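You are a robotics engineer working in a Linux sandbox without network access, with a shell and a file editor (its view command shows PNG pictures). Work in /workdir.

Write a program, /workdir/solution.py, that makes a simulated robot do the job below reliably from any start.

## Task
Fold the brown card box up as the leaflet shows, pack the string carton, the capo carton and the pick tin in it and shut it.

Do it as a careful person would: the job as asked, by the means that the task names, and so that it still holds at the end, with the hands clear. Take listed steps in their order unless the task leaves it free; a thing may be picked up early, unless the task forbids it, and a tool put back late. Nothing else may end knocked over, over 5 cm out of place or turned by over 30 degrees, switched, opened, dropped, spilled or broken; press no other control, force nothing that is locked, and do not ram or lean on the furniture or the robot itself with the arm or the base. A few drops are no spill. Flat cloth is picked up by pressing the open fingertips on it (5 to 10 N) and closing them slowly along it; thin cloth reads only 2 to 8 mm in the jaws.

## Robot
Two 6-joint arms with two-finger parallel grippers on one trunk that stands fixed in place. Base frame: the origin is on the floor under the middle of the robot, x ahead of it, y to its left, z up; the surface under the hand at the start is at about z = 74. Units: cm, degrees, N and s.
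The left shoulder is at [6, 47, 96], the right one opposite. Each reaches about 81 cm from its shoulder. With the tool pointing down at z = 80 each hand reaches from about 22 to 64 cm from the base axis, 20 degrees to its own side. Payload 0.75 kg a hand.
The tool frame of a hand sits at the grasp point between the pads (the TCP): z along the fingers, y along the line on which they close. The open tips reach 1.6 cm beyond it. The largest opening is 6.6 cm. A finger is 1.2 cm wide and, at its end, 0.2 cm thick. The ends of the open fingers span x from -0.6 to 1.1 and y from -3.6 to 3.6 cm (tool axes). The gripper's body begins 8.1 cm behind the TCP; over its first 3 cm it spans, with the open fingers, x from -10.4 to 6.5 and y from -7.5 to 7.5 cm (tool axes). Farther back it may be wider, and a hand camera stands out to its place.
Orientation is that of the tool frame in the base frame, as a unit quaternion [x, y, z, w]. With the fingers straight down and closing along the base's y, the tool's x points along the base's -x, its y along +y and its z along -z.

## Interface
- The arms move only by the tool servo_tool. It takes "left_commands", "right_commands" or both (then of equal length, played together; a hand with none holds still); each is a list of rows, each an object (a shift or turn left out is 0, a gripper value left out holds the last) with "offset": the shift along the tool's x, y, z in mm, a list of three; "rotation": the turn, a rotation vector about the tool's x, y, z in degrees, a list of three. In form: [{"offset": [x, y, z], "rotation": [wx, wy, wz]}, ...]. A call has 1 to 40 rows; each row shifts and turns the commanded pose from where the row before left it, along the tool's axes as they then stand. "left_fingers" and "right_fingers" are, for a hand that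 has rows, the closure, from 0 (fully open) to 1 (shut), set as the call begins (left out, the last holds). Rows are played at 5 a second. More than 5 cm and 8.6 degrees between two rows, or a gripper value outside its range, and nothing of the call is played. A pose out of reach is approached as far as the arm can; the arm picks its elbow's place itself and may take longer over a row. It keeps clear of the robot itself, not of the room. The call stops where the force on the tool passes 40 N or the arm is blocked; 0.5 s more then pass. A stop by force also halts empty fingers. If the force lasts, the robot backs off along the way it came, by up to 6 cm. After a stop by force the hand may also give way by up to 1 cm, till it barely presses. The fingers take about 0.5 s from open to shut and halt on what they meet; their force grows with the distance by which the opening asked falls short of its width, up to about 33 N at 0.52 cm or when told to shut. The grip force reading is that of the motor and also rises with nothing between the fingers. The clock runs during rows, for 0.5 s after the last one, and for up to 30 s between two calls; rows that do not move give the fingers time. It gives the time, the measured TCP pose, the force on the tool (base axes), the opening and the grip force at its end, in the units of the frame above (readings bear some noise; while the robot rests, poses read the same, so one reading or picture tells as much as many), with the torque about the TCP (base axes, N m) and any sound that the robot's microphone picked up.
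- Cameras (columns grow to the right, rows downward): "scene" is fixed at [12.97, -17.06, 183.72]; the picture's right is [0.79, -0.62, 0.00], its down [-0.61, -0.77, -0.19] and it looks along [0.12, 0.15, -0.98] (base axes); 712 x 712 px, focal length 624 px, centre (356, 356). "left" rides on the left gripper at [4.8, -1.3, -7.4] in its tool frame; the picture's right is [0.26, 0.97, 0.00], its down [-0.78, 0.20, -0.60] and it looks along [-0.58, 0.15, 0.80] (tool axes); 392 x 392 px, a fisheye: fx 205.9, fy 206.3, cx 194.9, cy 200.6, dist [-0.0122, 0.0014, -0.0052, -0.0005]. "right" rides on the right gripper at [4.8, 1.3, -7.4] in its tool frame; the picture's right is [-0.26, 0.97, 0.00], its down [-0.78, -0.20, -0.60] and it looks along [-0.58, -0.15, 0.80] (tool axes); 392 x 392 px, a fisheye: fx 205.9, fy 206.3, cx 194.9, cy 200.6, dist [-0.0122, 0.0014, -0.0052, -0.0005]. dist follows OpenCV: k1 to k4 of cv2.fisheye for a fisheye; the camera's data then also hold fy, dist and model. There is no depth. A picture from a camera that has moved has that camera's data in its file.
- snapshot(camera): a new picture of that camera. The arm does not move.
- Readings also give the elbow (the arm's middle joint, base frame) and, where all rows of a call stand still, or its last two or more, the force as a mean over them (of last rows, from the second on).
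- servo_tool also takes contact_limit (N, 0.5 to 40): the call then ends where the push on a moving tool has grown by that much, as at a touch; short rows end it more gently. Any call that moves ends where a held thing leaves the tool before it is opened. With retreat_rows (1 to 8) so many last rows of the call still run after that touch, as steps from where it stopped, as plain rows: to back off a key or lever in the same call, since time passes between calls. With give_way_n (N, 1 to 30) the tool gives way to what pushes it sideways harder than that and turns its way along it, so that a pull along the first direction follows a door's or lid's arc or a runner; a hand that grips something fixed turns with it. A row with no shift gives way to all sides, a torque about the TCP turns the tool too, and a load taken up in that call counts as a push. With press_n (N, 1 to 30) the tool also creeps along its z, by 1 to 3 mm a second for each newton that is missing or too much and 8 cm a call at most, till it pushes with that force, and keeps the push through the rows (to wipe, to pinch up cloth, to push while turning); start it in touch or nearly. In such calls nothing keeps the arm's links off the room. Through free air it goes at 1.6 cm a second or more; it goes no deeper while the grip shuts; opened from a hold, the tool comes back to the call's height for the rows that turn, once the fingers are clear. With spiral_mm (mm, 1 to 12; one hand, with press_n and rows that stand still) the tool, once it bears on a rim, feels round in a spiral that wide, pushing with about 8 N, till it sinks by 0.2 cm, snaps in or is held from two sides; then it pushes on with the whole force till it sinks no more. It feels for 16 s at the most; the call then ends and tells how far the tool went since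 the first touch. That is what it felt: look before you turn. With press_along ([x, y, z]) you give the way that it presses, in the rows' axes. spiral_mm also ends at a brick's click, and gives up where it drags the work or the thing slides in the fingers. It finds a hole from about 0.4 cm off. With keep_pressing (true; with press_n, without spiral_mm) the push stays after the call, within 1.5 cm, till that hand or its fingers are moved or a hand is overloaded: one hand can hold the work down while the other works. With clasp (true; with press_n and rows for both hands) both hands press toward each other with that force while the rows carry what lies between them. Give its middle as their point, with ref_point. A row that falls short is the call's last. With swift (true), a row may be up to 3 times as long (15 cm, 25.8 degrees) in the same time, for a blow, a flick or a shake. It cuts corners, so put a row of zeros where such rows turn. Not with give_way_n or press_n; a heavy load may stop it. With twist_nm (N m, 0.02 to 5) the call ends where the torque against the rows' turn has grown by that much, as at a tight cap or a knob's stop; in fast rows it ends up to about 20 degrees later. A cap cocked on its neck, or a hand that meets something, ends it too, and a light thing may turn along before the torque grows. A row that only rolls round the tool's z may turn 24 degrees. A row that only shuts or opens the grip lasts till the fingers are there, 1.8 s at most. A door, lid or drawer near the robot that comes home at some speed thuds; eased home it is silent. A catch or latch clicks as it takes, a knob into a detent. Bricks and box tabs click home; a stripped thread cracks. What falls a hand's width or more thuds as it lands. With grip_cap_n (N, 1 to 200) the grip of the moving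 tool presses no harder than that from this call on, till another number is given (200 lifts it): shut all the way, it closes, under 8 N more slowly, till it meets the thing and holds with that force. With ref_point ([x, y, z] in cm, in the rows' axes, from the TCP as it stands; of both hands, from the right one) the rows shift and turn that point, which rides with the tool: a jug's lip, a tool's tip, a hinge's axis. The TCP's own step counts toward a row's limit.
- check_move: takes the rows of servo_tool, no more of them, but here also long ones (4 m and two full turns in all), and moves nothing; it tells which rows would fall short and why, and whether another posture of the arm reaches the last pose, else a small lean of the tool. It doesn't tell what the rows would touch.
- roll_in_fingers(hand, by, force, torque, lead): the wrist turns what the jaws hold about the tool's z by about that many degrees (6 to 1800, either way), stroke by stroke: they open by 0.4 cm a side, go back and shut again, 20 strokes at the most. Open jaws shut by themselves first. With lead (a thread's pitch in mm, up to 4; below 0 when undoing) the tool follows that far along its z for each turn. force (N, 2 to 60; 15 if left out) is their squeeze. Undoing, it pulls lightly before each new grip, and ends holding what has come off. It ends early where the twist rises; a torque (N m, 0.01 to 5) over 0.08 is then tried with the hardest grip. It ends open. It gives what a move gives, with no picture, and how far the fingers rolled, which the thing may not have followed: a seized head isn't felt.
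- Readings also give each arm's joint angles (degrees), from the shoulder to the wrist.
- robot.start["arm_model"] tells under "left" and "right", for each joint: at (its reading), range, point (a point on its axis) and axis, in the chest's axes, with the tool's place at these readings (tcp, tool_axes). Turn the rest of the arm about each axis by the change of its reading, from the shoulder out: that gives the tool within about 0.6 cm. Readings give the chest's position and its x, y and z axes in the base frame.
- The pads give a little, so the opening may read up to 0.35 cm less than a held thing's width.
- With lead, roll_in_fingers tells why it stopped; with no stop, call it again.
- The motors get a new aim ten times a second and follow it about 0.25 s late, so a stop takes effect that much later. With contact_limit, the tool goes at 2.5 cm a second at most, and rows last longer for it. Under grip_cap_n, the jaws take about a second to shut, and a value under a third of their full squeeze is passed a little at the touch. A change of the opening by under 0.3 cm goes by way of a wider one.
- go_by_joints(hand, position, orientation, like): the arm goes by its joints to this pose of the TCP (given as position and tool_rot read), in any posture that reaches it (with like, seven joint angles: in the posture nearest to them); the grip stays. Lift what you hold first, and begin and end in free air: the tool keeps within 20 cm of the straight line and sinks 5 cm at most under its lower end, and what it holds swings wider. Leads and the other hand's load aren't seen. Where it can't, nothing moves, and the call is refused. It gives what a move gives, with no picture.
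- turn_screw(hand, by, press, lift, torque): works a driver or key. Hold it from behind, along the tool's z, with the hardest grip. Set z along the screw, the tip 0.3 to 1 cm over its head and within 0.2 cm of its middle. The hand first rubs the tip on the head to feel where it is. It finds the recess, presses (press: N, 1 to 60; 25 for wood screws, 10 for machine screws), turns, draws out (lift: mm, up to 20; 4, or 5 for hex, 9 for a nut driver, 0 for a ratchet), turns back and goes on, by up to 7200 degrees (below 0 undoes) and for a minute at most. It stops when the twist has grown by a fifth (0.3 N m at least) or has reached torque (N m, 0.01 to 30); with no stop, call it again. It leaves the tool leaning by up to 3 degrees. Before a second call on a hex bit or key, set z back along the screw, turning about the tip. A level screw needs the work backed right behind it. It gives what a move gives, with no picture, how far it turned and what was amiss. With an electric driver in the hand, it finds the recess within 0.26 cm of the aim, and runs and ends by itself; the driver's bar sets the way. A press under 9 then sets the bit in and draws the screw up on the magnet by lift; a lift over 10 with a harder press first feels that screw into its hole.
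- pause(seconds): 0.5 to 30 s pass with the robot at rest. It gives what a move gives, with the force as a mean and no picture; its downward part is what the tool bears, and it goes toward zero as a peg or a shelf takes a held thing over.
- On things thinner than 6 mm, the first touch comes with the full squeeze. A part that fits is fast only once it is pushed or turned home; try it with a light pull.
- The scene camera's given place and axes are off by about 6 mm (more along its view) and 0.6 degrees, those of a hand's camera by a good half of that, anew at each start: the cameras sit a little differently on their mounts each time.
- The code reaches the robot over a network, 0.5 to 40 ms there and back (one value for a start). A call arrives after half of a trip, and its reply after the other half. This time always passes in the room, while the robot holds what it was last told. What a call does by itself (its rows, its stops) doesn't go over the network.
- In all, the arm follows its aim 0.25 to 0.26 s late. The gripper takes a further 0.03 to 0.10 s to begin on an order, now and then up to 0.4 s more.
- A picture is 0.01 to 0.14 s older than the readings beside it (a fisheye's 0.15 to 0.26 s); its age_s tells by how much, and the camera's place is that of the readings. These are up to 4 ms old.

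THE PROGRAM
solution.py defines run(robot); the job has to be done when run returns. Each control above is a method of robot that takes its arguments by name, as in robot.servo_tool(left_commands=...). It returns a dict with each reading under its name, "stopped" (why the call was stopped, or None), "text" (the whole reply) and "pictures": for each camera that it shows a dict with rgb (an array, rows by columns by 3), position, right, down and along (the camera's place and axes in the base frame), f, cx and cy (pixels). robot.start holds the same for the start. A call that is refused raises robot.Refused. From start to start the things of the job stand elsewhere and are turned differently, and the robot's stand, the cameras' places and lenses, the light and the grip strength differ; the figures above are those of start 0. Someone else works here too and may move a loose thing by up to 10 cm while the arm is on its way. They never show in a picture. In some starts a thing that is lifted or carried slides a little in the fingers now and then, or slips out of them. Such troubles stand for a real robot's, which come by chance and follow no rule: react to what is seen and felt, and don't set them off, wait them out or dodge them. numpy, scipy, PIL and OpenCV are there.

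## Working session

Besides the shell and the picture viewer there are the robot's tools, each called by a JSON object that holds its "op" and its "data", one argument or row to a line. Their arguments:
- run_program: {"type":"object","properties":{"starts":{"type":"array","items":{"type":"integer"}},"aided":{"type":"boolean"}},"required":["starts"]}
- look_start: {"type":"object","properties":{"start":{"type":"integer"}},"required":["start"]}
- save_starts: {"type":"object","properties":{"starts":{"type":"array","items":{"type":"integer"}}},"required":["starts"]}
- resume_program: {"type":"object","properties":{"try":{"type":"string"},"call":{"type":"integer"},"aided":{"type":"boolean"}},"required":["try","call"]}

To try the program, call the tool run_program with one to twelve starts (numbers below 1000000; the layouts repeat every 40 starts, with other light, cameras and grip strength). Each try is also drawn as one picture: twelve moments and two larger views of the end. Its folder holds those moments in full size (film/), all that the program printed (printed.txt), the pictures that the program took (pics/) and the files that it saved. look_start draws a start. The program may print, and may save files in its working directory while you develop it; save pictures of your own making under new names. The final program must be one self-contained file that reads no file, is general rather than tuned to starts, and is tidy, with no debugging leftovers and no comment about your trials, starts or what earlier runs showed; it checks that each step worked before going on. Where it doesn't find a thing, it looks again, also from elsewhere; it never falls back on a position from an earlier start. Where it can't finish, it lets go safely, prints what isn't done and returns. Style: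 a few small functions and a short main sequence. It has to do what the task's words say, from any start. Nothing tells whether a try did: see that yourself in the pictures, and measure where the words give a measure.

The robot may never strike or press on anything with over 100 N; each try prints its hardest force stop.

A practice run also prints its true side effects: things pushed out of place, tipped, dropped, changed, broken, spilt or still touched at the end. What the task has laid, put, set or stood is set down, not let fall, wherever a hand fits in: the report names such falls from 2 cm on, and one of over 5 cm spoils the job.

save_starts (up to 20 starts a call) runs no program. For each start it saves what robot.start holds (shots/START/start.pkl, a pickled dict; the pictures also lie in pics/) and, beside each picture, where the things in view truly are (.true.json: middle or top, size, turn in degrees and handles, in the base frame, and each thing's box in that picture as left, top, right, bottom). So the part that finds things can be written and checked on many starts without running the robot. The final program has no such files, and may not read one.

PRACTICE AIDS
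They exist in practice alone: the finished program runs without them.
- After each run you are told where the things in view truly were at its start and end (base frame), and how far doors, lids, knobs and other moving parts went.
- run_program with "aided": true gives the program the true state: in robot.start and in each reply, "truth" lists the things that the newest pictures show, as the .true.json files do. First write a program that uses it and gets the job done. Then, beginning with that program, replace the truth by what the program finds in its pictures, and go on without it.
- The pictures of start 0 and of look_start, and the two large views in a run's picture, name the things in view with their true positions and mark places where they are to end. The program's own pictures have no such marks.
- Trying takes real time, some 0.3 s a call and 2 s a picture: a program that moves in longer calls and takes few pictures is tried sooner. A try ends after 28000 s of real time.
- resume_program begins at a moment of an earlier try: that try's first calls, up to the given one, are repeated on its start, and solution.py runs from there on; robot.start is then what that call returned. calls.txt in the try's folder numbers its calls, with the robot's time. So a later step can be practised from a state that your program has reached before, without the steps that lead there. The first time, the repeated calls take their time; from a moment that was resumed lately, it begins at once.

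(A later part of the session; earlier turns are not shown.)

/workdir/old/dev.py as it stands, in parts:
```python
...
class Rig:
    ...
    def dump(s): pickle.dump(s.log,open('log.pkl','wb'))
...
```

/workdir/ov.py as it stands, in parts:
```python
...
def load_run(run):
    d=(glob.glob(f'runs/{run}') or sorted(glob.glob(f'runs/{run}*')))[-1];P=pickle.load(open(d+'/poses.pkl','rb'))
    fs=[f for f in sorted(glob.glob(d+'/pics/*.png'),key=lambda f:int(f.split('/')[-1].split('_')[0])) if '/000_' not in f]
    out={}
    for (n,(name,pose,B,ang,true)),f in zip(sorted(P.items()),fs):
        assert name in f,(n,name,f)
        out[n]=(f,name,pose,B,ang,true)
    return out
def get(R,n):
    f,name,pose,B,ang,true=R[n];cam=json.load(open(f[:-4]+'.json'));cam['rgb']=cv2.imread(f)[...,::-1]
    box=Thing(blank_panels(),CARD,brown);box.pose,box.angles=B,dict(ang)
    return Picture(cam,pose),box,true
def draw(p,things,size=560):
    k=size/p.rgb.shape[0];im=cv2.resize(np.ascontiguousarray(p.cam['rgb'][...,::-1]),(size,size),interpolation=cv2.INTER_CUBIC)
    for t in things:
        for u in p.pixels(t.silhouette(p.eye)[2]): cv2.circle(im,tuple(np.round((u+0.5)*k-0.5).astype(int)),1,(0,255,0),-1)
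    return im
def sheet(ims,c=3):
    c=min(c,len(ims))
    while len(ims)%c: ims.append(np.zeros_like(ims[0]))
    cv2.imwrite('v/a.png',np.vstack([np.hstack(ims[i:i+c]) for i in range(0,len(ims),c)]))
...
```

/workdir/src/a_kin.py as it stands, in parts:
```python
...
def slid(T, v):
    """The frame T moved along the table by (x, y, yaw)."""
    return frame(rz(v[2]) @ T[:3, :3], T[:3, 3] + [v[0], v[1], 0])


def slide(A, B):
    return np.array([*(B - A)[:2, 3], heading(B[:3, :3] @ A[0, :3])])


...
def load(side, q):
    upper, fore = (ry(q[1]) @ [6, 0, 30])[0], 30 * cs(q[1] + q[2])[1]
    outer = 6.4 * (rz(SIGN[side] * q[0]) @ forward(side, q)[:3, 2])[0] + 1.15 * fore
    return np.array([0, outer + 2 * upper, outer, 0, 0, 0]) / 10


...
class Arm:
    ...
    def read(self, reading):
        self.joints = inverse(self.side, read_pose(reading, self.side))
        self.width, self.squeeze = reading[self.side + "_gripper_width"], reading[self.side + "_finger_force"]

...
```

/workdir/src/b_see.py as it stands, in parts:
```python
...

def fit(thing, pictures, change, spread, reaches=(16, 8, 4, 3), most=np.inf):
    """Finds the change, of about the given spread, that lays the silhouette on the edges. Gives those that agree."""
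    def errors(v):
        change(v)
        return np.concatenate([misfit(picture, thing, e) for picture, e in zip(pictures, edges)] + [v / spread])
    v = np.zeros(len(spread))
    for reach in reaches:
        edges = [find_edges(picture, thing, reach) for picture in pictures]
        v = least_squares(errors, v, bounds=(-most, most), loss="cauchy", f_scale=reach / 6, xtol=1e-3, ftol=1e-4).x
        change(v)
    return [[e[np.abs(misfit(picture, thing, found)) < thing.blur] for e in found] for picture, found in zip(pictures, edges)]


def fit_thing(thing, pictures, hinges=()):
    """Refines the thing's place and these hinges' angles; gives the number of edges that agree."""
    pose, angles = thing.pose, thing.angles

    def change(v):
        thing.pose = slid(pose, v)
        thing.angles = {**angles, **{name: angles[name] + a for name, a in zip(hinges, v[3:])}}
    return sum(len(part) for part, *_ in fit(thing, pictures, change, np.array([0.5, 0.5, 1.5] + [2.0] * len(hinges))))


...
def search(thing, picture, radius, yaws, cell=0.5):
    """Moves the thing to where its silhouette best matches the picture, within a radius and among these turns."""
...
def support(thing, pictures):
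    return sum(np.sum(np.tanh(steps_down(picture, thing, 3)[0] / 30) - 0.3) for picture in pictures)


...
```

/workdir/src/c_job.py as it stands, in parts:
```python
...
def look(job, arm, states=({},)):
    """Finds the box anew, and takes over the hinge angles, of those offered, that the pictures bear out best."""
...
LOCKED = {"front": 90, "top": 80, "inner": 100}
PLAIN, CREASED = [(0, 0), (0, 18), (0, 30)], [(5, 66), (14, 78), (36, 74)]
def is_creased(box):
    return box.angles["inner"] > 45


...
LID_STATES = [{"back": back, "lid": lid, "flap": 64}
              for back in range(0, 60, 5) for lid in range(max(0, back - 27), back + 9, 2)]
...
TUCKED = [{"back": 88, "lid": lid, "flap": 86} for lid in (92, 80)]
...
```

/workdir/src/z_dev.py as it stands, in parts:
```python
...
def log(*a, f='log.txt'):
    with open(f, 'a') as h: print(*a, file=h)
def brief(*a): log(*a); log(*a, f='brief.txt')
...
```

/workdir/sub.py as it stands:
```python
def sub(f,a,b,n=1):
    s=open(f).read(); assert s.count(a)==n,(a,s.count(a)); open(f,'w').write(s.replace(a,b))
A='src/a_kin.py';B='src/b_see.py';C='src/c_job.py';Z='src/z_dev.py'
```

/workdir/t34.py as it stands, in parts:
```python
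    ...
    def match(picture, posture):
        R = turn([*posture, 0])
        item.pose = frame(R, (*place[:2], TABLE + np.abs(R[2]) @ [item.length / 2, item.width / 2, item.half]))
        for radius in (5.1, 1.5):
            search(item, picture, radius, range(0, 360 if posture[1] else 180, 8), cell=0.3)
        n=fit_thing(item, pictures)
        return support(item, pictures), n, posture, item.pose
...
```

View /workdir/v/a.png

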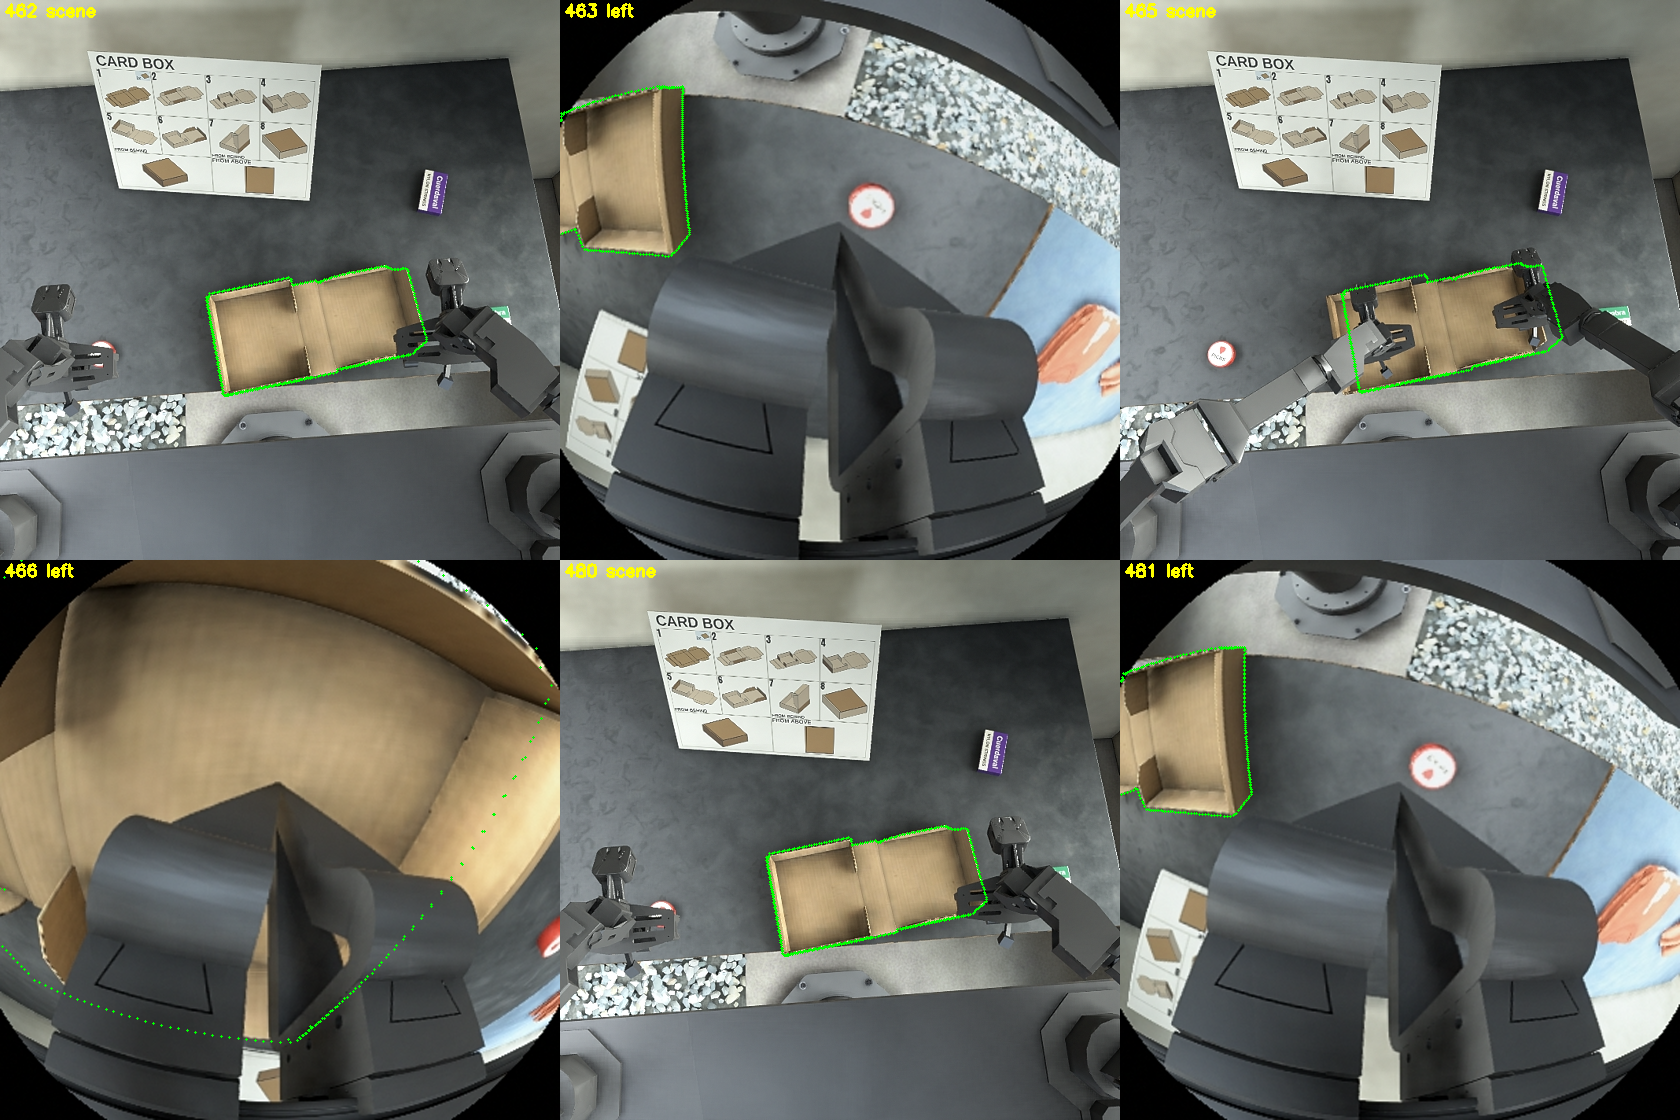

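```bash
cd /workdir; cat > t36.py <<'E'
import glob,re,collections
import numpy as np
n=0;bad=[]
for f in sorted(glob.glob('runs/0[789]*/brief.txt')):
    if int(f[5:8])<74: continue
    for l in open(f):
        m=re.search(r'LOOK (\S+) n=(\d+) moved\[(.*?)\] err\[(.*?)\]',l)
        if m:
            n+=1;e=np.array(m[4].split(),float)
            if np.hypot(*e[:2])>0.9 or abs(e[2])>2: bad.append(f[5:-10]+' '+l.strip()[:140])
print(n,len(bad));print('\n'.join(bad[:70]))
E
python3 t36.py; ls -d runs/0[789]*/poses.pkl | sed 's/runs.//;s/.poses.pkl//' | tr '\n' ' '; nproc; grep -n "poses\|def .*look\|LOOK" src/z_dev.py
```

```text
795 41
074_start22 129 LOOK gauge:1071 n=462 moved[-0.35 -0.15  0.65] err[-0.73  0.63  0.82] fs 87.1/85.9 cpu2.2
074_start22 177 LOOK gauge:1071 n=476 moved[-0.17 -0.06 -0.19] err[-0.74  0.7   0.77] ns 93.2/91.4 cpu2.2
075_start22 186 LOOK turn_ear:1091 n=419 moved[-0.02  0.03 -0.12] err[-0.74  0.82 -0.06] ffe -13.6/-11.5 cpu2.4
075_start22 199 LOOK turn_ear:1091 n=356 moved[-0.02 -0.02  0.22] err[-0.76  0.7   1.16] nfe -37.4/-36.7 cpu3.3
075_start22 220 LOOK turn_ear:1091 n=337 moved[-0.    0.09  0.11] err[-0.77  0.73  1.03] fbe -13.0/-11.4 cpu2.7
075_start22 234 LOOK turn_ear:1091 n=320 moved[-0.04 -0.1  -0.2 ] err[-0.7   0.63  0.83] nbe -36.2/-36.2 cpu3.5
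075_start22 247 LOOK look_at_front:1171 n=460 moved[-0.16  0.25  0.3 ] err[-0.77  0.78  0.13] front -0.5/0.0 top 0.1/-0.1 inner 0.1/0.1 cpu3.7
075_start22 276 LOOK look_at_front:1171 n=385 moved[ 0.    0.02 -0.03] err[-0.73  0.65  0.59] front 22.7/23.6 top 0.3/1.4 inner 33.6/30.3 cpu3.2
075_start22 319 LOOK look_at_front:1171 n=452 moved[-0.2   0.5  -0.52] err[-0.69  0.73  0.3 ] front 89.2/89.5 top 79.7/80.7 inner 100.0/98.4 cpu2.8
081_start25 1100 LOOK raise_lid:1318 n=285 moved[-0.19  2.3   0.19] err[ 0.1   1.84 -0.69] back -0.2/-0.0 lid 5.7/0.0 flap 67.8/0.2 cpu18.1
081_start25 1122 LOOK raise_lid:1318 n=284 moved[-0.08  0.21 -0.24] err[ 0.16  1.72 -0.88] back 1.3/0.0 lid 4.4/-0.0 flap 64.0/0.2 cpu9.0
081_start25 1161 LOOK raise_lid:1318 n=309 moved[ 0.14 -4.81 -0.38] err[ 0.82 -4.6  -0.03] back -7.9/0.0 lid 4.1/-0.0 flap 64.0/0.2 cpu17.3
081_start25 1185 LOOK raise_lid:1318 n=334 moved[ 0.07 -0.44 -0.31] err[ 0.71 -4.69 -1.13] back -12.9/0.0 lid 18.2/-0.0 flap 64.1/0.2 cpu7.0
081_start25 1210 LOOK raise_lid:1318 n=330 moved[ 0.11 -1.05 -0.11] err[ 0.8  -4.58 -0.04] back -8.3/-0.0 lid 4.3/0.0 flap 64.0/0.2 cpu13.3
081_start25 1251 LOOK raise_lid:1318 n=278 moved[-0.4   1.27 -0.7 ] err[ 0.27  1.44 -0.41] back 1.8/0.0 lid 2.5/-0.0 flap 63.9/0.2 cpu17.6
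081_start25 1268 LOOK shut_lid:1370 n=294 moved[-0.18  1.32 -0.37] err[ 0.32  1.33 -0.75] back -3.4/-0.0 lid 1.8/0.0 flap 63.8/0.2 cpu15.7
081_start25 1268 LOOK raise_lid:1318 n=301 moved[-0.    0.    0.09] err[ 0.32  1.33 -0.66] back -2.7/-0.0 lid 1.6/0.0 flap 63.9/0.2 cpu8.6
081_start25 1285 LOOK shut_lid:1370 n=308 moved[-0.21  1.03 -0.42] err[ 0.28  1.13 -1.19] back -1.4/-0.0 lid -0.0/0.0 flap 64.5/0.2 cpu14.7
081_start25 1285 LOOK raise_lid:1318 n=300 moved[-0.    0.    0.04] err[ 0.28  1.13 -1.16] back -1.3/-0.0 lid -0.0/0.0 flap 64.2/0.2 cpu6.8
082_start17 135 LOOK gauge:1098 n=354 moved[-0.31 -0.25  0.62] err[ 0.86 -0.42 -0.37] fs 87.2/85.8 cpu1.9
082_start17 242 LOOK turn_ear:1118 n=299 moved[ 0.    0.06 -0.01] err[ 0.86 -0.32 -0.43] fbe -12.3/-11.4 cpu2.3
082_start17 295 LOOK look_at_front:1198 n=338 moved[ 0.08  0.02 -0.14] err[ 0.83 -0.47 -0.55] front 33.0/34.1 top -0.3/1.4 inner 23.0/18.1 cpu4.5
082_start17 461 LOOK gauge:1098 n=524 moved[-0.18  0.39 -0.26] err[ 0.76 -0.54 -0.18] flap 65.5/63.7 cpu3.0
082_start17 614 LOOK gauge:1098 n=502 moved[ 0.07 -0.5   0.07] err[ 0.76 -0.5  -0.23] fw 94.2/92.7 cpu3.3
082_start17 618 LOOK gauge:1098 n=511 moved[-0.    0.01 -0.01] err[ 0.76 -0.49 -0.24] nw 92.1/91.6 cpu3.1
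082_start17 625 LOOK raise_lid:1318 n=437 moved[ 0.   -0.   -0.02] err[ 0.77 -0.57 -0.25] back -0.2/0.1 lid 0.4/-0.1 flap 63.7/63.7 cpu8.7
082_start17 641 LOOK raise_lid:1323 n=560 moved[ 0.01 -0.14 -0.33] err[ 0.79 -0.62 -0.56] back 19.4/18.9 lid 1.9/1.9 flap 64.7/63.7 cpu7.6
082_start17 650 LOOK raise_lid:1331 n=488 moved[-0.07  0.04 -0.06] err[ 0.72 -0.58 -0.62] back 43.2/43.3 lid 24.2/23.7 flap 64.4/63.4 cpu9.3
082_start17 650 LOOK shut_lid:1370 n=489 moved[-0.01 -0.   -0.  ] err[ 0.71 -0.59 -0.62] back 43.8/43.3 lid 23.5/23.7 flap 64.4/63.4 cpu6.2
082_start17 679 LOOK shut_lid:1377 n=469 moved[0.2  0.09 0.15] err[ 0.83 -0.61 -0.11] back 88.5/87.7 lid 91.4/93.2 flap 86.0/86.6 cpu8.6
082_start22 182 LOOK gauge:1098 n=481 moved[-0.26 -0.26 -0.26] err[-0.63  0.68  0.5 ] ns 92.4/90.8 cpu2.3
082_start22 192 LOOK turn_ear:1118 n=445 moved[ 0.04  0.05 -0.17] err[-0.61  0.74  0.44] ffe -13.9/-12.2 cpu2.7
082_start22 206 LOOK turn_ear:1118 n=344 moved[-0.06 -0.07  0.31] err[-0.66  0.68  0.74] nfe -34.2/-33.8 cpu2.0
082_start22 225 LOOK turn_ear:1118 n=344 moved[0.01 0.03 0.04] err[-0.62  0.76  0.36] fbe -13.8/-12.2 cpu2.5
082_start22 237 LOOK turn_ear:1118 n=358 moved[ 0.   -0.07 -0.11] err[-0.61  0.7   0.25] nbe -33.9/-33.7 cpu2.9
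082_start22 250 LOOK look_at_front:1198 n=462 moved[-0.15  0.25  0.19] err[-0.66  0.74  0.44] front -0.6/0.0 top 0.0/-0.1 inner 0.1/0.1 cpu3.6
082_start22 277 LOOK look_at_front:1198 n=430 moved[ 0.04  0.05 -0.04] err[-0.64  0.65  0.63] front 34.4/36.0 top 0.0/1.4 inner 21.9/17.6 cpu4.4
082_start22 316 LOOK look_at_front:1198 n=448 moved[-0.01  0.18 -0.45] err[-0.71  0.62  0.35] front 88.5/89.5 top 79.7/80.6 inner 100.0/98.5 cpu2.4
082_start22 362 LOOK gauge:1098 n=573 moved[-0.05  0.13 -0.81] err[-0.63  0.65  0.52] fw 97.2/96.7 cpu2.9
090_start82 662 LOOK shut_lid:1488 n=357 moved[ 0.76 -2.09 -0.47] err[ 0.91 -3.29 -0.45] back 81.4/49.7 lid 98.9/43.8 flap 86.0/67.8 cpu7.3
090_start82 673 LOOK shut_lid:1496 n=313 moved[-0.57  0.03  0.1 ] err[ 0.34 -3.26 -0.35] back 80.4/49.7 lid 96.5/43.8 flap 86.0/67.8 cpu3.0
070_start13 070_start14 070_start15 070_start18 070_start2 070_start24 070_start31 070_start4 071_start13 071_start19 071_start21 071_start24 071_start29 071_start35 071_start39 071_start8 072_start29 072_start41 072_start43 072_start45 072_start56 072_start63 072_start66 072_start67 072_start77 072_start79 073_start46 073_start47 073_start48 073_start49 073_start50 073_start51 073_start52 073_start53 073_start57 073_start63 074_start0 074_start19 074_start20 074_start22 074_start25 074_start28 074_start30 074_start32 074_start33 074_start34 074_start36 074_start38 075_start22 076_start34 077_start38 078_start38 079_start38 080_start38 081_start25 082_start1 082_start13 082_start17 082_start22 082_start25 082_start34 082_start5 082_start9 083_start25 084_start0 084_start10 084_start11 084_start12 084_start16 084_start3 084_start6 084_start7 085_start11 085_start12 085_start16 085_start20 085_start3 085_start6 086_start11 086_start14 086_start16 086_start25 086_start3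 086_start7 090_start13 090_start136 090_start21 090_start25 090_start82 2
62:    if not hasattr(p, 'n'): p.n = job.robot.n; p.name = arm.side if arm else 'scene'; POSES[p.n] = (p.name, p.pose, job.box.pose, dict(job.box.angles), dict(job.robot.ang)); pickle.dump(POSES, open('poses.pkl', 'wb'))
69:def logged_look(job, arm, states=({},)):
75:        (brief if states[0] else log)(f'{S.n} LOOK {caller()} n={job.box.count} moved{slide(before, B)} err{err}', *(f'{abbr(k)} {job.box.angles[k]:.1f}/{S.ang.get(k, -1):.1f}' for k in states[0]), f'cpu{time.process_time()-t0:.1f}', S.news())
```

```bash
cd /workdir; sed -i 's/brief.txt/log.txt/; s/>0.9 or abs(e\[2\])>2/>1.25 or abs(e[2])>2/; s/f\[5:-10\]/f[5:-8]/' t36.py; python3 t36.py | grep -v 081_start25; sed -n 55,85p src/z_dev.py; cat t35.py | head -40
```

```text
3075 56
074_start28 83 LOOK slide_box:792 n=139 moved[ 0.  0. -0.] err[-1.7 -1.5 10. ] cpu1.4
077_start38 535 LOOK pack:949 n=154 moved[ -5.24  -2.79 -13.35] err[  2.25   1.51 -89.77] cpu4.4
077_start38 544 LOOK shift_box:801 n=241 moved[-4.01 -1.88  5.09] err[  1.75   1.03 -90.68] cpu4.6
077_start38 547 LOOK slide_box:786 n=163 moved[ 0.    0.38 -0.11] err[  1.75   1.41 -90.79] cpu2.8
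077_start38 566 LOOK shift_box:801 n=188 moved[ 0.25  2.09 -1.11] err[ -2.4    1.2  -89.89] cpu2.9
077_start38 569 LOOK slide_box:786 n=87 moved[ 0.11 -1.89 -0.17] err[ -2.28  -0.68 -90.06] cpu3.9
077_start38 584 LOOK shift_box:801 n=281 moved[4.17 1.63 0.04] err[  1.89   0.95 -90.02] cpu4.1
077_start38 587 LOOK slide_box:786 n=135 moved[0.03 0.49 0.13] err[  1.91   1.44 -89.89] cpu5.0
077_start38 606 LOOK shift_box:801 n=285 moved[ 0.08 -0.56 -0.12] err[  1.9    0.98 -90.02] cpu4.2
077_start38 609 LOOK slide_box:786 n=136 moved[0.05 0.5  0.34] err[  1.95   1.48 -89.68] cpu4.6
077_start38 628 LOOK shift_box:801 n=257 moved[-0.03 -0.52 -0.29] err[  1.81   0.96 -89.97] cpu3.4
077_start38 631 LOOK slide_box:786 n=126 moved[0.1  0.47 0.2 ] err[  1.91   1.43 -89.77] cpu6.2
077_start38 650 LOOK shift_box:801 n=263 moved[-0.04 -0.48 -0.3 ] err[  1.87   0.95 -90.06] cpu3.8
077_start38 653 LOOK slide_box:786 n=146 moved[0.09 0.5  0.17] err[  1.96   1.45 -89.89] cpu4.3
077_start38 672 LOOK shift_box:801 n=248 moved[-0.01 -0.56 -0.13] err[  1.85   0.89 -90.02] cpu4.3
077_start38 675 LOOK slide_box:786 n=133 moved[0.08 0.53 0.12] err[  1.93   1.42 -89.9 ] cpu4.9
077_start38 694 LOOK shift_box:801 n=256 moved[ 0.   -0.59 -0.14] err[  1.83   0.92 -90.04] cpu3.8
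077_start38 697 LOOK slide_box:786 n=136 moved[0.09 0.53 0.21] err[  1.92   1.45 -89.83] cpu4.7
078_start38 540 LOOK pack:953 n=142 moved[0. 0. 0.] err[  8.1    1.35 -52.42] cpu4.1
078_start38 589 LOOK pack:953 n=48 moved[0. 0. 0.] err[  8.03   0.94 -49.13] cpu4.2
078_start38 634 LOOK pack:953 n=144 moved[ 0.  0. -0.] err[  8.25   0.94 -51.19] cpu4.0
078_start38 680 LOOK pack:953 n=63 moved[ 0.  0. -0.] err[  8.1    1.11 -49.32] cpu3.4
078_start38 726 LOOK pack:953 n=68 moved[ 0.  0. -0.] err[  8.03   0.88 -46.38] cpu4.3
078_start38 772 LOOK pack:953 n=35 moved[0. 0. 0.] err[  8.07   0.81 -45.39] cpu4.1
078_start38 819 LOOK pack:953 n=57 moved[ 0.  0. -0.] err[  7.94   1.09 -44.05] cpu4.6
082_start1 435 LOOK shift_box:801 n=351 moved[ 0.83 -0.12 -1.47] err[ 1.09 -0.73 -2.63] cpu1.7
082_start22 440 LOOK slide_box:786 n=275 moved[-0.16  0.36  0.09] err[-0.81  1.11  0.59] cpu2.7
082_start22 666 LOOK slide_box:786 n=246 moved[-0.05  0.27  0.11] err[-0.7   1.04  0.59] cpu3.1
084_start6 784 LOOK pack:1004 n=141 moved[0. 0. 0.] err[-0.91 13.97 -8.15] cpu4.3
090_start82 463 LOOK shift_box:830 n=316 moved[ 0.42 -3.14 -0.03] err[ 0.4  -3.39  0.46] cpu1.6
090_start82 481 LOOK shift_box:830 n=312 moved[ 0.27 -2.16  0.05] err[ 0.27 -2.39  0.49] cpu1.5
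090_start82 525 LOOK shift_box:830 n=324 moved[ 0.4  -3.18  0.05] err[ 0.41 -3.42  0.49] cpu1.7
090_start82 596 LOOK shift_box:830 n=285 moved[ 0.18 -1.28 -0.01] err[ 0.16 -1.56  0.48] cpu1.7
090_start82 662 LOOK shut_lid:1488 n=357 moved[ 0.76 -2.09 -0.47] err[ 0.91 -3.29 -0.45] back 81.4/49.7 lid 98.9/43.8 flap 86.0/67.8 cpu7.3
090_start82 673 LOOK shut_lid:1496 n=313 moved[-0.57  0.03  0.1 ] err[ 0.34 -3.26 -0.35] back 80.4/49.7 lid 96.5/43.8 flap 86.0/67.8 cpu3.0
            tips = [apply(T, TIP + [0, e * a.width / 2, 0]) for e in ((1, -1) if a.width > 1 else (0,))]
            out += f"{a.side[0].upper()}{''.join(map(str, tips))} e{B[:3,:3].T @ (a.pose - a.aim)[:3,3]} F{(B[:3,:3].T @ S.r[a.side + '_wrist_force']).round().astype(int)} w{a.width:.2f}/{a.squeeze:.0f} "
        log(out.replace('  ', ' ').replace('[ ', '[').replace(' ]', ']'), S.news())
Rig.play = play
_picture = Rig.picture
def picture(job, arm=None):
    p = _picture(job, arm)
    if not hasattr(p, 'n'): p.n = job.robot.n; p.name = arm.side if arm else 'scene'; POSES[p.n] = (p.name, p.pose, job.box.pose, dict(job.box.angles), dict(job.robot.ang)); pickle.dump(POSES, open('poses.pkl', 'wb'))
    return p
POSES = {}
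Rig.picture = picture
_look, _locate_box, _locate = look, locate_box, Item.locate
def locate_box(box, pictures, hinges):
    box.count = _locate_box(box, pictures, hinges); return box.count
def logged_look(job, arm, states=({},)):
    before = job.box.pose; t0 = time.process_time()
    try: _look(job, arm, states)
    finally:
        S, B = job.robot, job.box.pose
        err = np.array([B[0,3]-S.box[0], B[1,3]-S.box[1], (heading(B[:,1])-90-S.box[2]+180)%360-180]) if S.box else ''
        (brief if states[0] else log)(f'{S.n} LOOK {caller()} n={job.box.count} moved{slide(before, B)} err{err}', *(f'{abbr(k)} {job.box.angles[k]:.1f}/{S.ang.get(k, -1):.1f}' for k in states[0]), f'cpu{time.process_time()-t0:.1f}', S.news())
look = logged_look
def locate(item, picture, *e):
    ok = _locate(item, picture, *e); t = SPY[0].things.get(item.name)
    log(f'{picture.n} locate {item.name} {picture.name} {ok}', *((item.place, round(heading(item.pose[:,0])), 'err', item.place[:2] - t['centre'][:2] if t else '', round((heading(item.pose[:,0]) - t['yaw'] + 90) % 180 - 90) if t else '') if ok else ()))
    return ok
Item.locate = locate
_back_off = back_off
def back_off(job):
    e = sys.exc_info(); brief('  SNAG', job.robot.n, repr(e[1])[:150], [f'{f.name}:{f.lineno}' for f in traceback.extract_tb(e[2])[1:4]])
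    job.snags += 1
from ov import *
import re,time
from multiprocessing import Pool
def flat_cases(run):
    R=load_run(run);st={};out=[];drop=None
    for l in open(f'runs/{run}/log.txt'):
        for m in re.finditer(r'(stri|capo|pick)\[(.*?)\]y(-?\d+)(?:t(\d+))?',l): st[m[1]]=(np.array(m[2].split(),float),int(m[3]),int(m[4] or 0))
        if l.startswith('DROPPED'): drop=l.split()[1][:4];first=None
        m=re.match(r'(\d+) locate (\w+ \w+) (\w+) (\w+)',l)
        if m and drop==m[2][:4]:
            n=int(m[1])
            if m[3]=='scene' and first is None: first=n;tr=st[drop]
            elif first and R[n][2][2,3]<96:
                home=[k for k in range(first+1,first+3) if k in R and R[k][1]==m[3]]
                if st[drop][2]%180<8 and np.linalg.norm(st[drop][0]-tr[0])<0.4: out.append((run,m[2],[first,*home,n],tr))
                drop=None
    return out
def job(a):
    run,name,ns,tr=a;R=load_run(run);item=[g for g in goods() if g.name==name][0];ps=[get(R,n)[0] for n in ns]
    item.pose=frame(origin=(*(tr[0][:2]+[1,-1]),74.88));ok=item.study(ps)
    return f"{run} {name[:4]} {ns} true {tr[2]} -> {ok} {support(item,ps):.0f} tilt {np.degrees(np.arccos(item.pose[2,2])):.0f} err{item.place-tr[0]}"
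A=[c for d in sorted(glob.glob('runs/08[24]*')) for c in flat_cases(d[5:])]
with Pool(2) as P: print('\n'.join(P.map(job,A)))
```

```bash
cd /workdir; cat > t37.py <<'E'
from ov import *
R=load_run('090_start82')
ims=[]
for n in (463,481,525,596):
    p0,box,true=get(R,n-1);p1=get(R,n)[0];ps=[p0,p1]
    pose,ang=box.pose,box.angles
    hinges=[k for k,a in ang.items() if a]
    print(n,'prior support',round(support(box,ps)),{k:round(a) for k,a in ang.items()})
    for reaches in ((16,8,4,3),(8,4,3),(4,3)):
      for hs in (hinges,[]):
        box.pose,box.angles=pose,ang
        fit.__defaults__=(reaches,np.inf)
        c=fit_thing(box,ps,hs)
        print('  ',reaches,len(hs),c,round(support(box,ps)),slide(pose,box.pose),{k:round(box.angles[k]-ang[k]) for k in hs if abs(box.angles[k]-ang[k])>3})
        if n==463 and hs and reaches[0]==16: ims+=[draw(p,[box],700) for p in ps]
sheet(ims)
E
python3 t37.py
```

```text
463 prior support 260 {'base': 0, 'front': 89, 'top': 80, 'inner': 100, 'back': 0, 'lid': 0, 'flap': 66, 'near side': 88, 'near wing': 94, 'near front ear': 88, 'near back ear': 88, 'far side': 85, 'far wing': 96, 'far front ear': 88, 'far back ear': 88}
   (16, 8, 4, 3) 12 316 215 [ 0.42 -3.14 -0.03] {'front': -31, 'far side': 4}
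   (16, 8, 4, 3) 0 404 261 [0.   0.05 0.03] {}
   (8, 4, 3) 12 460 259 [ 0.03  0.08 -0.13] {'far side': 4}
   (8, 4, 3) 0 399 261 [0.   0.06 0.03] {}
   (4, 3) 12 465 260 [ 0.03  0.08 -0.13] {'far side': 4}
   (4, 3) 0 402 261 [0.   0.05 0.02] {}
481 prior support 262 {'base': 0, 'front': 89, 'top': 80, 'inner': 100, 'back': 0, 'lid': 0, 'flap': 66, 'near side': 88, 'near wing': 94, 'near front ear': 88, 'near back ear': 88, 'far side': 85, 'far wing': 96, 'far front ear': 88, 'far back ear': 88}
   (16, 8, 4, 3) 12 312 158 [ 0.27 -2.16  0.05] {'front': -25, 'far side': 4}
   (16, 8, 4, 3) 0 400 262 [-0.02  0.02  0.11] {}
   (8, 4, 3) 12 465 261 [ 0.01  0.01 -0.04] {'far side': 4}
   (8, 4, 3) 0 403 262 [-0.02  0.02  0.11] {}
   (4, 3) 12 463 261 [ 0.01  0.02 -0.04] {'far side': 4}
   (4, 3) 0 403 262 [-0.02  0.02  0.11] {}
525 prior support 264 {'base': 0, 'front': 89, 'top': 80, 'inner': 100, 'back': 0, 'lid': 0, 'flap': 66, 'near side': 88, 'near wing': 94, 'near front ear': 88, 'near back ear': 88, 'far side': 85, 'far wing': 96, 'far front ear': 88, 'far back ear': 88}
   (16, 8, 4, 3) 12 324 214 [ 0.4  -3.18  0.05] {'front': -31, 'far side': 4}
   (16, 8, 4, 3) 0 397 264 [-0.04  0.03  0.16] {}
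   (8, 4, 3) 12 461 263 [-0.01  0.02 -0.04] {'far side': 4}
   (8, 4, 3) 0 393 264 [-0.04  0.03  0.15] {}
   (4, 3) 12 464 263 [-0.01  0.02 -0.03] {'far side': 4}
   (4, 3) 0 392 264 [-0.04  0.03  0.15] {}
596 prior support 212 {'base': 0, 'front': 89, 'top': 80, 'inner': 100, 'back': 0, 'lid': 0, 'flap': 66, 'near side': 88, 'near wing': 94, 'near front ear': 88, 'near back ear': 88, 'far side': 85, 'far wing': 95, 'far front ear': 88, 'far back ear': 88}
   (16, 8, 4, 3) 12 285 153 [ 0.18 -1.28 -0.01] {'front': -15, 'far side': 4}
   (16, 8, 4, 3) 0 368 212 [0.02 0.02 0.01] {}
   (8, 4, 3) 12 402 209 [ 0.02  0.   -0.05] {'far side': 4}
   (8, 4, 3) 0 369 212 [0.02 0.03 0.01] {}
   (4, 3) 12 404 209 [ 0.03  0.01 -0.06] {'far side': 4}
   (4, 3) 0 369 212 [0.02 0.03 0.01] {}
```

View /workdir/v/a.png

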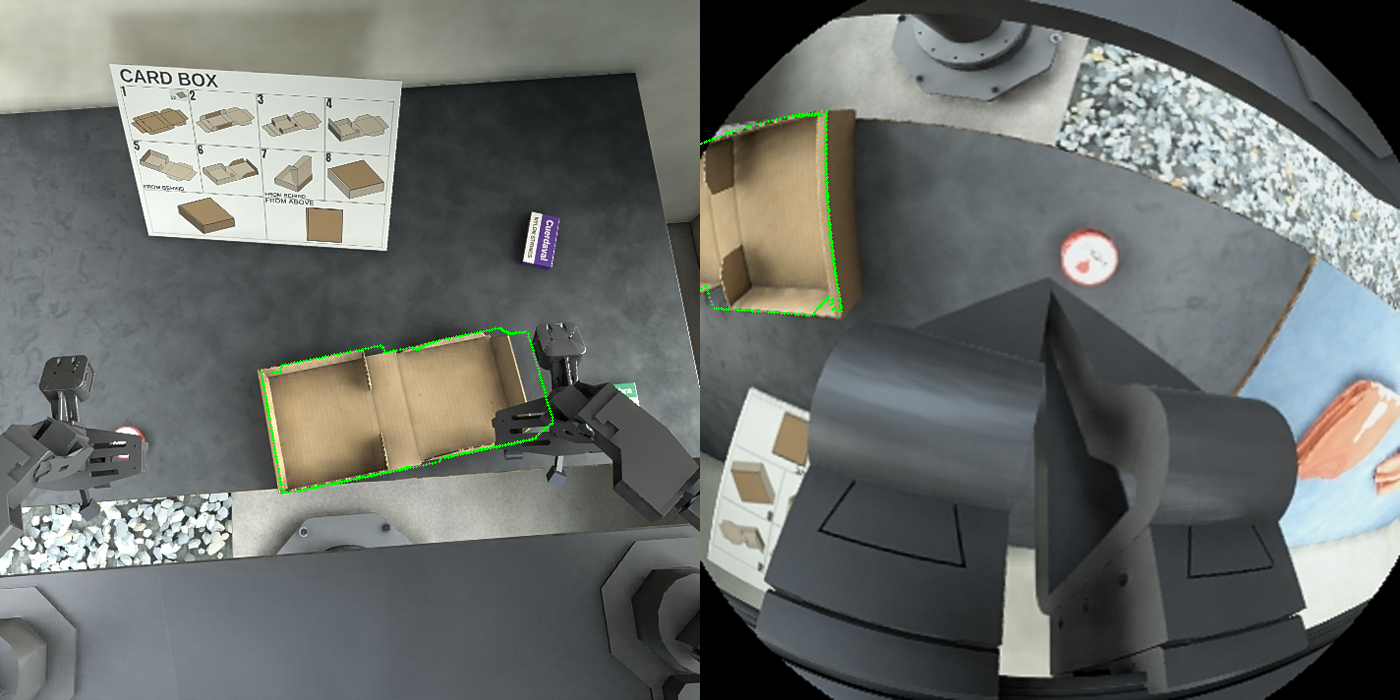

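```bash
cd /workdir; cp -r src old2/src_090; sed -n 578,632p src/c_job.py; sed -n 672,690p src/c_job.py; sed -n 730,764p src/c_job.py; grep -n "fit_thing(" src/*.py
```

```text
    raise Snag(f"the {name} doesn't stay up")


def gauge(job, arm, name):
    """Measures a panel's angle from above the panel that it hangs on."""
    job.rise(job.other(arm))
    row = -4 if arm is job.lead else 26
    job.travel({arm: job.at(0, row, 12, 0, (0, np.sign(row))), job.other(arm): job.other(arm).home}, wait=0.2)
    look(job, arm, [{name: a} for a in range(0, 112, 4)])


def ear_grip(box, name, angle, above=0):
    """The grip on an ear. As it points inward its side is leaned out, which lifts its tip clear of the floor's slots."""
    side, point, _, outline = box.parts[name]
    (s, e), turned, splay = np.sign(outline[0]), max(0, angle), min(0, angle + 20) / 14
    ear = box.frames(**{name: turned, side: 89 - 7 * cs(turned)[1]})[name]
    return hand(ear @ frame(np.array([[0, 0, s], [e, 0, 0], [0, 1, 0]]), (*point, 0)), (4.3, splay, 3.2 + above), (-s, 0), (-8, 0))


def turn_ear(job, arm, name):
    """Grips an ear from above and turns it about its crease."""
    def grips(*angles, above=0):
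        return {arm: [ear_grip(box, name, angle, above) for angle in angles]}

    def card_held():
        expect(0.06 < arm.width < 0.6, f"the {name} isn't in the jaws")
    box = job.box
    job.travel({arm: ear_grip(box, name, box.angles[name], 5)}, jaws={arm: 2 * JAW}, wait=0.2)
    confirm(job, arm, [{name: a} for a in range(-50, 76, 5)])
    seen, start = box.angles[name], max(0, box.angles[name])
    job.move(grips(seen, above=5))
    job.move(grips(seen, start), pace=1.5)
    job.settle(arm)
    job.grip(arm, 0, 20)
    card_held()
    job.move(grips(*np.linspace(start, 152 if "front" in name else 156, 11)), pace=1.5, wait=6)
    card_held()
    job.move(grips(135, 120, 105, 90), pace=1.5)
    job.grip(arm, 2.5, wait=0.4)
    job.rise(arm, by=5)
    box.angles[name] = 88


def fold_ears(job, end):
    """Turns both ears at one end of the box inward."""
    shift_box(job, "middle")
    if end == "front":
        arm, spot, lean = job.lead, (0, 17.5, CARD / 2), 12
    else:
        arm, spot, lean = job.rear, (0, -17, CARD / 2), -12
    hold(job, job.other(arm), spot, lean, 12)
    for name in (f"far {end} ear", f"near {end} ear"):
        if job.box.angles[name] < 80:
            turn_ear(job, arm, name)
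    job.rise(job.other(arm))

# The hand's lean, the outer fingertip's height and the opening, stage by stage.
ROLL = ((40, 4.2, 4.8), (25, 4, 4.5), (10, 3.3, 4.1), (4, 2.6, 3.6), (0, 1.8, 3.1), (0, 1.5, 2.4), (0, 1.5, 1.6), (0, 1.5, 0))
LOCKED = {"front": 90, "top": 80, "inner": 100}
PLAIN, CREASED = [(0, 0), (0, 18), (0, 30)], [(5, 66), (14, 78), (36, 74)]


def is_creased(box):
    return box.angles["inner"] > 45


def look_at_front(job, bends):
    """Measures how the front wall stands; bends are the angles that its top strip and inner wall may have."""
    slanting = [{"front": a, "top": top, "inner": inner} for a in range(0, 66, 6) for top, inner in bends]
    look(job, job.lead, slanting + ([LOCKED] if is_creased(job.box) else []))


def roll_over_ears(job, arm):
    """Stands the front wall up with the outer finger, rolls the inner wall down with the other and clamps the two."""


def front_locked(job):
    return "click" in job.heard and job.box.angles["front"] > 80


def close_front(job):
    """Raises the front wall and rolls it over till its tabs click into the floor."""
    box, lead = job.box, job.lead
    job.withdraw()
    look_at_front(job, PLAIN + CREASED)
    if front_locked(job):
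        return
    shift_box(job, "middle")
    job.heard = ""
    if box.angles["front"] < 8 and box.angles["inner"] < 12:
        prise(job, lead, "inner")
    job.travel({lead: astride(job, lead, 13, 9, 0)[0]}, jaws={lead: 2 * JAW})
    hold(job, job.rear, (0, 4.5, CARD / 2), 34)
    confirm(job, lead)
    if box.angles["front"] < 22:
        scoop_front(job, lead)
        job.grip(lead, 2 * JAW, wait=0.4)
        look_at_front(job, CREASED if is_creased(box) else PLAIN)
        expect(box.angles["front"] > 22, "the front wall doesn't stay lifted")
    if not is_creased(box):
        crease_inner_wall(job, lead)
    roll_over_ears(job, lead)
    press_tabs_home(job, job.rear)
    job.release(lead)
    job.rise(lead, by=7)
    job.withdraw()
    look_at_front(job, CREASED)
    expect(front_locked(job), "the front wall's tabs aren't locked")

src/b_see.py:126:def fit_thing(thing, pictures, hinges=()):
src/b_see.py:260:            if fit_thing(self, [picture]) > 0.6 * len(self.rim) and np.linalg.norm(self.place - place) < self.length / 2 + 1.2:
src/b_see.py:273:            fit_thing(self, pictures)
src/c_job.py:39:    best = (fit_thing(box, pictures, hinges), box.pose, box.angles)
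src/c_job.py:44:            count = fit_thing(box, pictures, hinges)
src/c_job.py:64:            count = fit_thing(box, pictures, hinges)
```

```bash
cd /workdir; cat > e.py <<'E'
from sub import *
sub(B,'''def fit(thing, pictures, change, spread, reaches=(16, 8, 4, 3), most=np.inf):''','''def fit(thing, pictures, change, spread, reaches, most=np.inf):''')
sub(B,'''def fit_thing(thing, pictures, hinges=()):
    """Refines the thing's place and these hinges' angles; gives the number of edges that agree."""
    pose, angles = thing.pose, thing.angles
''','''WIDE, NARROW = (16, 8, 4, 3), (6, 4, 3)


def fit_thing(thing, pictures, hinges=(), reaches=WIDE):
    """Refines the thing's place and these hinges' angles; gives the number of edges that agree."""
    pose, angles, spread = thing.pose, thing.angles, np.array([0.5, 0.5, 1.5] + [2.0] * len(hinges))
''')
sub(B,'''fit(thing, pictures, change, np.array([0.5, 0.5, 1.5] + [2.0] * len(hinges))))''','''fit(thing, pictures, change, spread, reaches))''')
sub(C,'''def locate_box(box, pictures, hinges):
''','''def fit_box(box, pictures, hinges):
    """Takes the better of a narrow and a wide fit, since the wide one may catch a lit rim instead of the outline."""
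    pose, angles, fits = box.pose, box.angles, []
    for reaches in (WIDE, NARROW):
        box.pose, box.angles = pose, angles
        fits.append((fit_thing(box, pictures, hinges, reaches), box.pose, box.angles))
    count, box.pose, box.angles = max(fits, key=lambda match: match[0])
    return count


def locate_box(box, pictures, hinges):
''')
sub(C,'best = (fit_thing(box, pictures, hinges), box.pose','best = (fit_box(box, pictures, hinges), box.pose')
sub(C,'''            count = fit_thing(box, pictures, hinges)
            if count >''','''            count = fit_box(box, pictures, hinges)
            if count >''')
sub(C,'''            count = fit_thing(box, pictures, hinges)
        if not states''','''            count = fit_box(box, pictures, hinges)
        if not states''')
E
python3 e.py; grep -n "fit(" src/*.py
cat > t38.py <<'E'
# regression of look(): old (logged) against present code
from ov import *
import re,time,random
from multiprocessing import Pool
FULL={'fs':'far side','ns':'near side','fw':'far wing','nw':'near wing','ffe':'far front ear','nfe':'near front ear','fbe':'far back ear','nbe':'near back ear'}
def cases(run):
    out=[]
    for l in open(f'runs/{run}/log.txt'):
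        m=re.match(r'(\d+) LOOK (\w+):\d+ n=(\d+) moved\[(.*?)\] err\[(.*?)\](.*?)cpu',l)
        if m: out.append((run,int(m[1]),m[2],int(m[3]),np.array(m[4].split(),float),np.array(m[5].split(),float),{FULL.get(k,k):(float(a),float(b)) for k,a,b in re.findall(r'(\w+) (-?[\d.]+)/(-?[\d.]+)',m[6])}))
    return out
class J: pass
RR={}
def one(c):
    run,n,caller,count,moved,err,ang=c
    R=RR.setdefault(run,None) or load_run(run);RR[run]=R
    if n not in R or n-1 not in R or R[n-1][1]!='scene': return None
    p0,box,true=get(R,n-1);p1=get(R,n)[0];j=J();j.box=box;j.picture=lambda arm=None:p1 if arm else p0
    pose=box.pose;states=({},)
    if ang:
        k=list(ang)[0]
        if caller=='gauge': states=[{k:a} for a in range(0,112,4)]
        elif caller=='turn_ear': states=[{k:a} for a in range(-50,76,5)]
        elif caller=='look_at_front':
            states=[{"front": a, "top": top, "inner": inner} for a in range(0, 66, 6) for top, inner in (CREASED if is_creased(box) else PLAIN)]+([LOCKED] if is_creased(box) else [])
        else: states=LID_STATES+(TUCKED if ang['back'][1]>75 else [])
    t=time.process_time()
    try: look(j,1,states);ok=True
    except Snag: ok=False
    return run,n,caller,ok,err,err-moved+slide(pose,box.pose),{k:(a-b,box.angles[k]-b) for k,(a,b) in ang.items()},time.process_time()-t,moved
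if __name__=='__main__':
    A=[c for d in sorted(glob.glob('runs/08[2-6]*')+glob.glob('runs/090*')) for c in cases(d[5:])]
    random.seed(1)
    A=[c for c in A if c[0]=='090_start82' or np.hypot(*c[4][:2])>1.2 or np.hypot(*c[5][:2])>1.25 or random.random()<float(sys.argv[1])]
    print(len(A),flush=True)
    with Pool(2) as P: out=[o for o in P.map(one,A,4) if o]
    pickle.dump(out,open('reg.pkl','wb'))
E
cat > t39.py <<'E'
import pickle,numpy as np
np.set_printoptions(precision=2,suppress=True,linewidth=200)
O=pickle.load(open('reg.pkl','rb'));print(len(O),'cpu',np.mean([o[7] for o in O]))
for k,i in (('old',4),('new',5)):
    e=np.array([o[i] for o in O]);d=np.hypot(e[:,0],e[:,1]);print(k,np.percentile(d,[50,90,99]),np.percentile(abs(e[:,2]),[50,90,99]))
a=np.array([v for o in O for v in o[6].values()]);print('angles',np.percentile(abs(a),[50,90,99,100],axis=0).T)
for o in O:
    if not o[3] or np.hypot(*(o[4]-o[5])[:2])>0.3 or abs(o[4][2]-o[5][2])>0.8 or any(abs(a-b)>4 for a,b in o[6].values()): print(*o[:6],{k:(round(a),round(b)) for k,(a,b) in o[6].items()})
E
export OMP_NUM_THREADS=1 OPENBLAS_NUM_THREADS=1; time timeout 570 python3 t38.py 0.1; python3 t39.py
```

```text
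src/b_see.py:107:def misfit(picture, thing, edges):
src/b_see.py:113:def fit(thing, pictures, change, spread, reaches, most=np.inf):
src/b_see.py:117:        return np.concatenate([misfit(picture, thing, e) for picture, e in zip(pictures, edges)] + [v / spread])
src/b_see.py:123:    return [[e[np.abs(misfit(picture, thing, found)) < thing.blur] for e in found] for picture, found in zip(pictures, edges)]
src/b_see.py:136:    return sum(len(part) for part, *_ in fit(thing, pictures, change, spread, reaches))
src/b_see.py:144:    return fit(thing, [picture], change, np.repeat([10, 1], 3), (20, 12, 6, 4, 3), most)[0]
src/c_job.py:154:                out.append(misfit(picture, box, edges) / 4)
src/c_job.py:356:def jaws_fit(box, arm, item, half=4.2):
src/c_job.py:362:    return 23 < span(arm, item.place) < 57 and item.place[0] > 28 and jaws_fit(box, arm, item, 5.2)
src/c_job.py:371:    expect(jaws_fit(job.box, arm, item), f"the {item.name} lies too close to a wall")
320multiprocessing.pool.RemoteTraceback: 
"""
Traceback (most recent call last):
  File "/workdir/t38.py", line 26, in one
    else: states=LID_STATES+(TUCKED if ang['back'][1]>75 else [])
                                       ~~~^^^^^^^^
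KeyError: 'back'
"""

The above exception was the direct cause of the following exception:

Traceback (most recent call last):
  File "/workdir/t38.py", line 36, in <module>
    with Pool(2) as P: out=[o for o in P.map(one,A,4) if o]
                                       ~~~~~^^^^^^^^^
KeyError: 'back'

real	1m48.025s
user	2m45.384s
sys	0m0.943s
Traceback (most recent call last):
  File "/workdir/t39.py", line 3, in <module>
    O=pickle.load(open('reg.pkl','rb'));print(len(O),'cpu',np.mean([o[7] for o in O]))
                  ~~~~^^^^^^^^^^^^^^^^
FileNotFoundError: [Errno 2] No such file or directory: 'reg.pkl'
```

```bash
cd /workdir; sed -i "s/if caller=='gauge':/if len(ang)==1 and 'ear' not in k.split():/" t38.py; export OMP_NUM_THREADS=1 OPENBLAS_NUM_THREADS=1; time timeout 570 python3 t38.py 0.1; python3 t39.py
```

```text
320
147 cpu 1.3327640316530616
old [0.28 0.66 3.41] [0.37 0.8  1.08]
new [0.26 0.61 2.09] [0.38 0.81 1.08]
angles [[ 1.3   5.4  53.18 55.1 ]
 [ 1.28  3.7  12.59 20.04]]
090_start82 463 shift_box True [ 0.4  -3.39  0.46] [ 0.   -0.17  0.39] {}
090_start82 481 shift_box True [ 0.27 -2.39  0.49] [ 0.   -0.22  0.41] {}
090_start82 499 shift_box True [ 0.08 -0.93  0.44] [ 0.01 -0.25  0.41] {}
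090_start82 525 shift_box True [ 0.41 -3.42  0.49] [-0.   -0.21  0.4 ] {}
090_start82 542 shift_box True [ 0.07 -0.92  0.48] [ 0.   -0.25  0.44] {}
090_start82 564 shift_box True [ 0.08 -0.94  0.45] [-0.   -0.25  0.43] {}
090_start82 596 shift_box True [ 0.16 -1.56  0.48] [ 0.01 -0.28  0.43] {}
090_start82 662 shut_lid True [ 0.91 -3.29 -0.45] [ 0.33 -3.35 -0.55] {'back': (32, 5), 'lid': (55, 8), 'flap': (18, -4)}
090_start82 673 shut_lid True [ 0.34 -3.26 -0.35] [ 0.25 -3.27 -0.34] {'back': (31, 1), 'lid': (53, 11), 'flap': (18, -20)}
real	2m17.759s
user	3m23.037s
sys	0m0.792s
```

```bash
cd /workdir; python3 - <<'E'
s=open('t38.py').read()
s=s.replace("""    if n not in R or n-1 not in R or R[n-1][1]!='scene': return None
    p0,box,true=get(R,n-1);p1=get(R,n)[0];""","""    a=max(k for k in R if k<=n and R[k][1]=='scene');b=max(k for k in R if k<=n and R[k][1]!='scene')
    if min(a,b)<n-2: print('skip',run,n,a,b);return None
    p0,box,true=get(R,a);p1=get(R,b)[0];""")
s=s.replace("    t=time.process_time()\n","""    t=time.process_time()
    if len(sys.argv)>2:
        g=np.random.default_rng(n);box.pose=slid(pose,moved+g.uniform(-1,1,3)*[1.6,1.6,4])
""")
open('t38.py','w').write(s)
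E
export OMP_NUM_THREADS=1 OPENBLAS_NUM_THREADS=1; time timeout 570 python3 t38.py 0.05 p | awk '{print $1,$2}' | uniq -c | head -30; python3 t39.py
```

```text
      1 229 
147 cpu 1.3327640316530616
old [0.28 0.66 3.41] [0.37 0.8  1.08]
new [0.26 0.61 2.09] [0.38 0.81 1.08]
angles [[ 1.3   5.4  53.18 55.1 ]
 [ 1.28  3.7  12.59 20.04]]
090_start82 463 shift_box True [ 0.4  -3.39  0.46] [ 0.   -0.17  0.39] {}
090_start82 481 shift_box True [ 0.27 -2.39  0.49] [ 0.   -0.22  0.41] {}
090_start82 499 shift_box True [ 0.08 -0.93  0.44] [ 0.01 -0.25  0.41] {}
090_start82 525 shift_box True [ 0.41 -3.42  0.49] [-0.   -0.21  0.4 ] {}
090_start82 542 shift_box True [ 0.07 -0.92  0.48] [ 0.   -0.25  0.44] {}
090_start82 564 shift_box True [ 0.08 -0.94  0.45] [-0.   -0.25  0.43] {}
090_start82 596 shift_box True [ 0.16 -1.56  0.48] [ 0.01 -0.28  0.43] {}
090_start82 662 shut_lid True [ 0.91 -3.29 -0.45] [ 0.33 -3.35 -0.55] {'back': (32, 5), 'lid': (55, 8), 'flap': (18, -4)}
090_start82 673 shut_lid True [ 0.34 -3.26 -0.35] [ 0.25 -3.27 -0.34] {'back': (31, 1), 'lid': (53, 11), 'flap': (18, -20)}multiprocessing.pool.RemoteTraceback: 
"""
Traceback (most recent call last):
  File "/workdir/t38.py", line 17, in one
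    a=max(k for k in R if k<=n and R[k][1]=='scene');b=max(k for k in R if k<=n and R[k][1]!='scene')
ValueError: max() iterable argument is empty
"""

The above exception was the direct cause of the following exception:

Traceback (most recent call last):
  File "/workdir/t38.py", line 39, in <module>
    with Pool(2) as P: out=[o for o in P.map(one,A,4) if o]
                                       ~~~~~^^^^^^^^^
ValueError: max() iterable argument is empty

real	2m32.886s
user	3m56.446s
sys	0m0.540s
```

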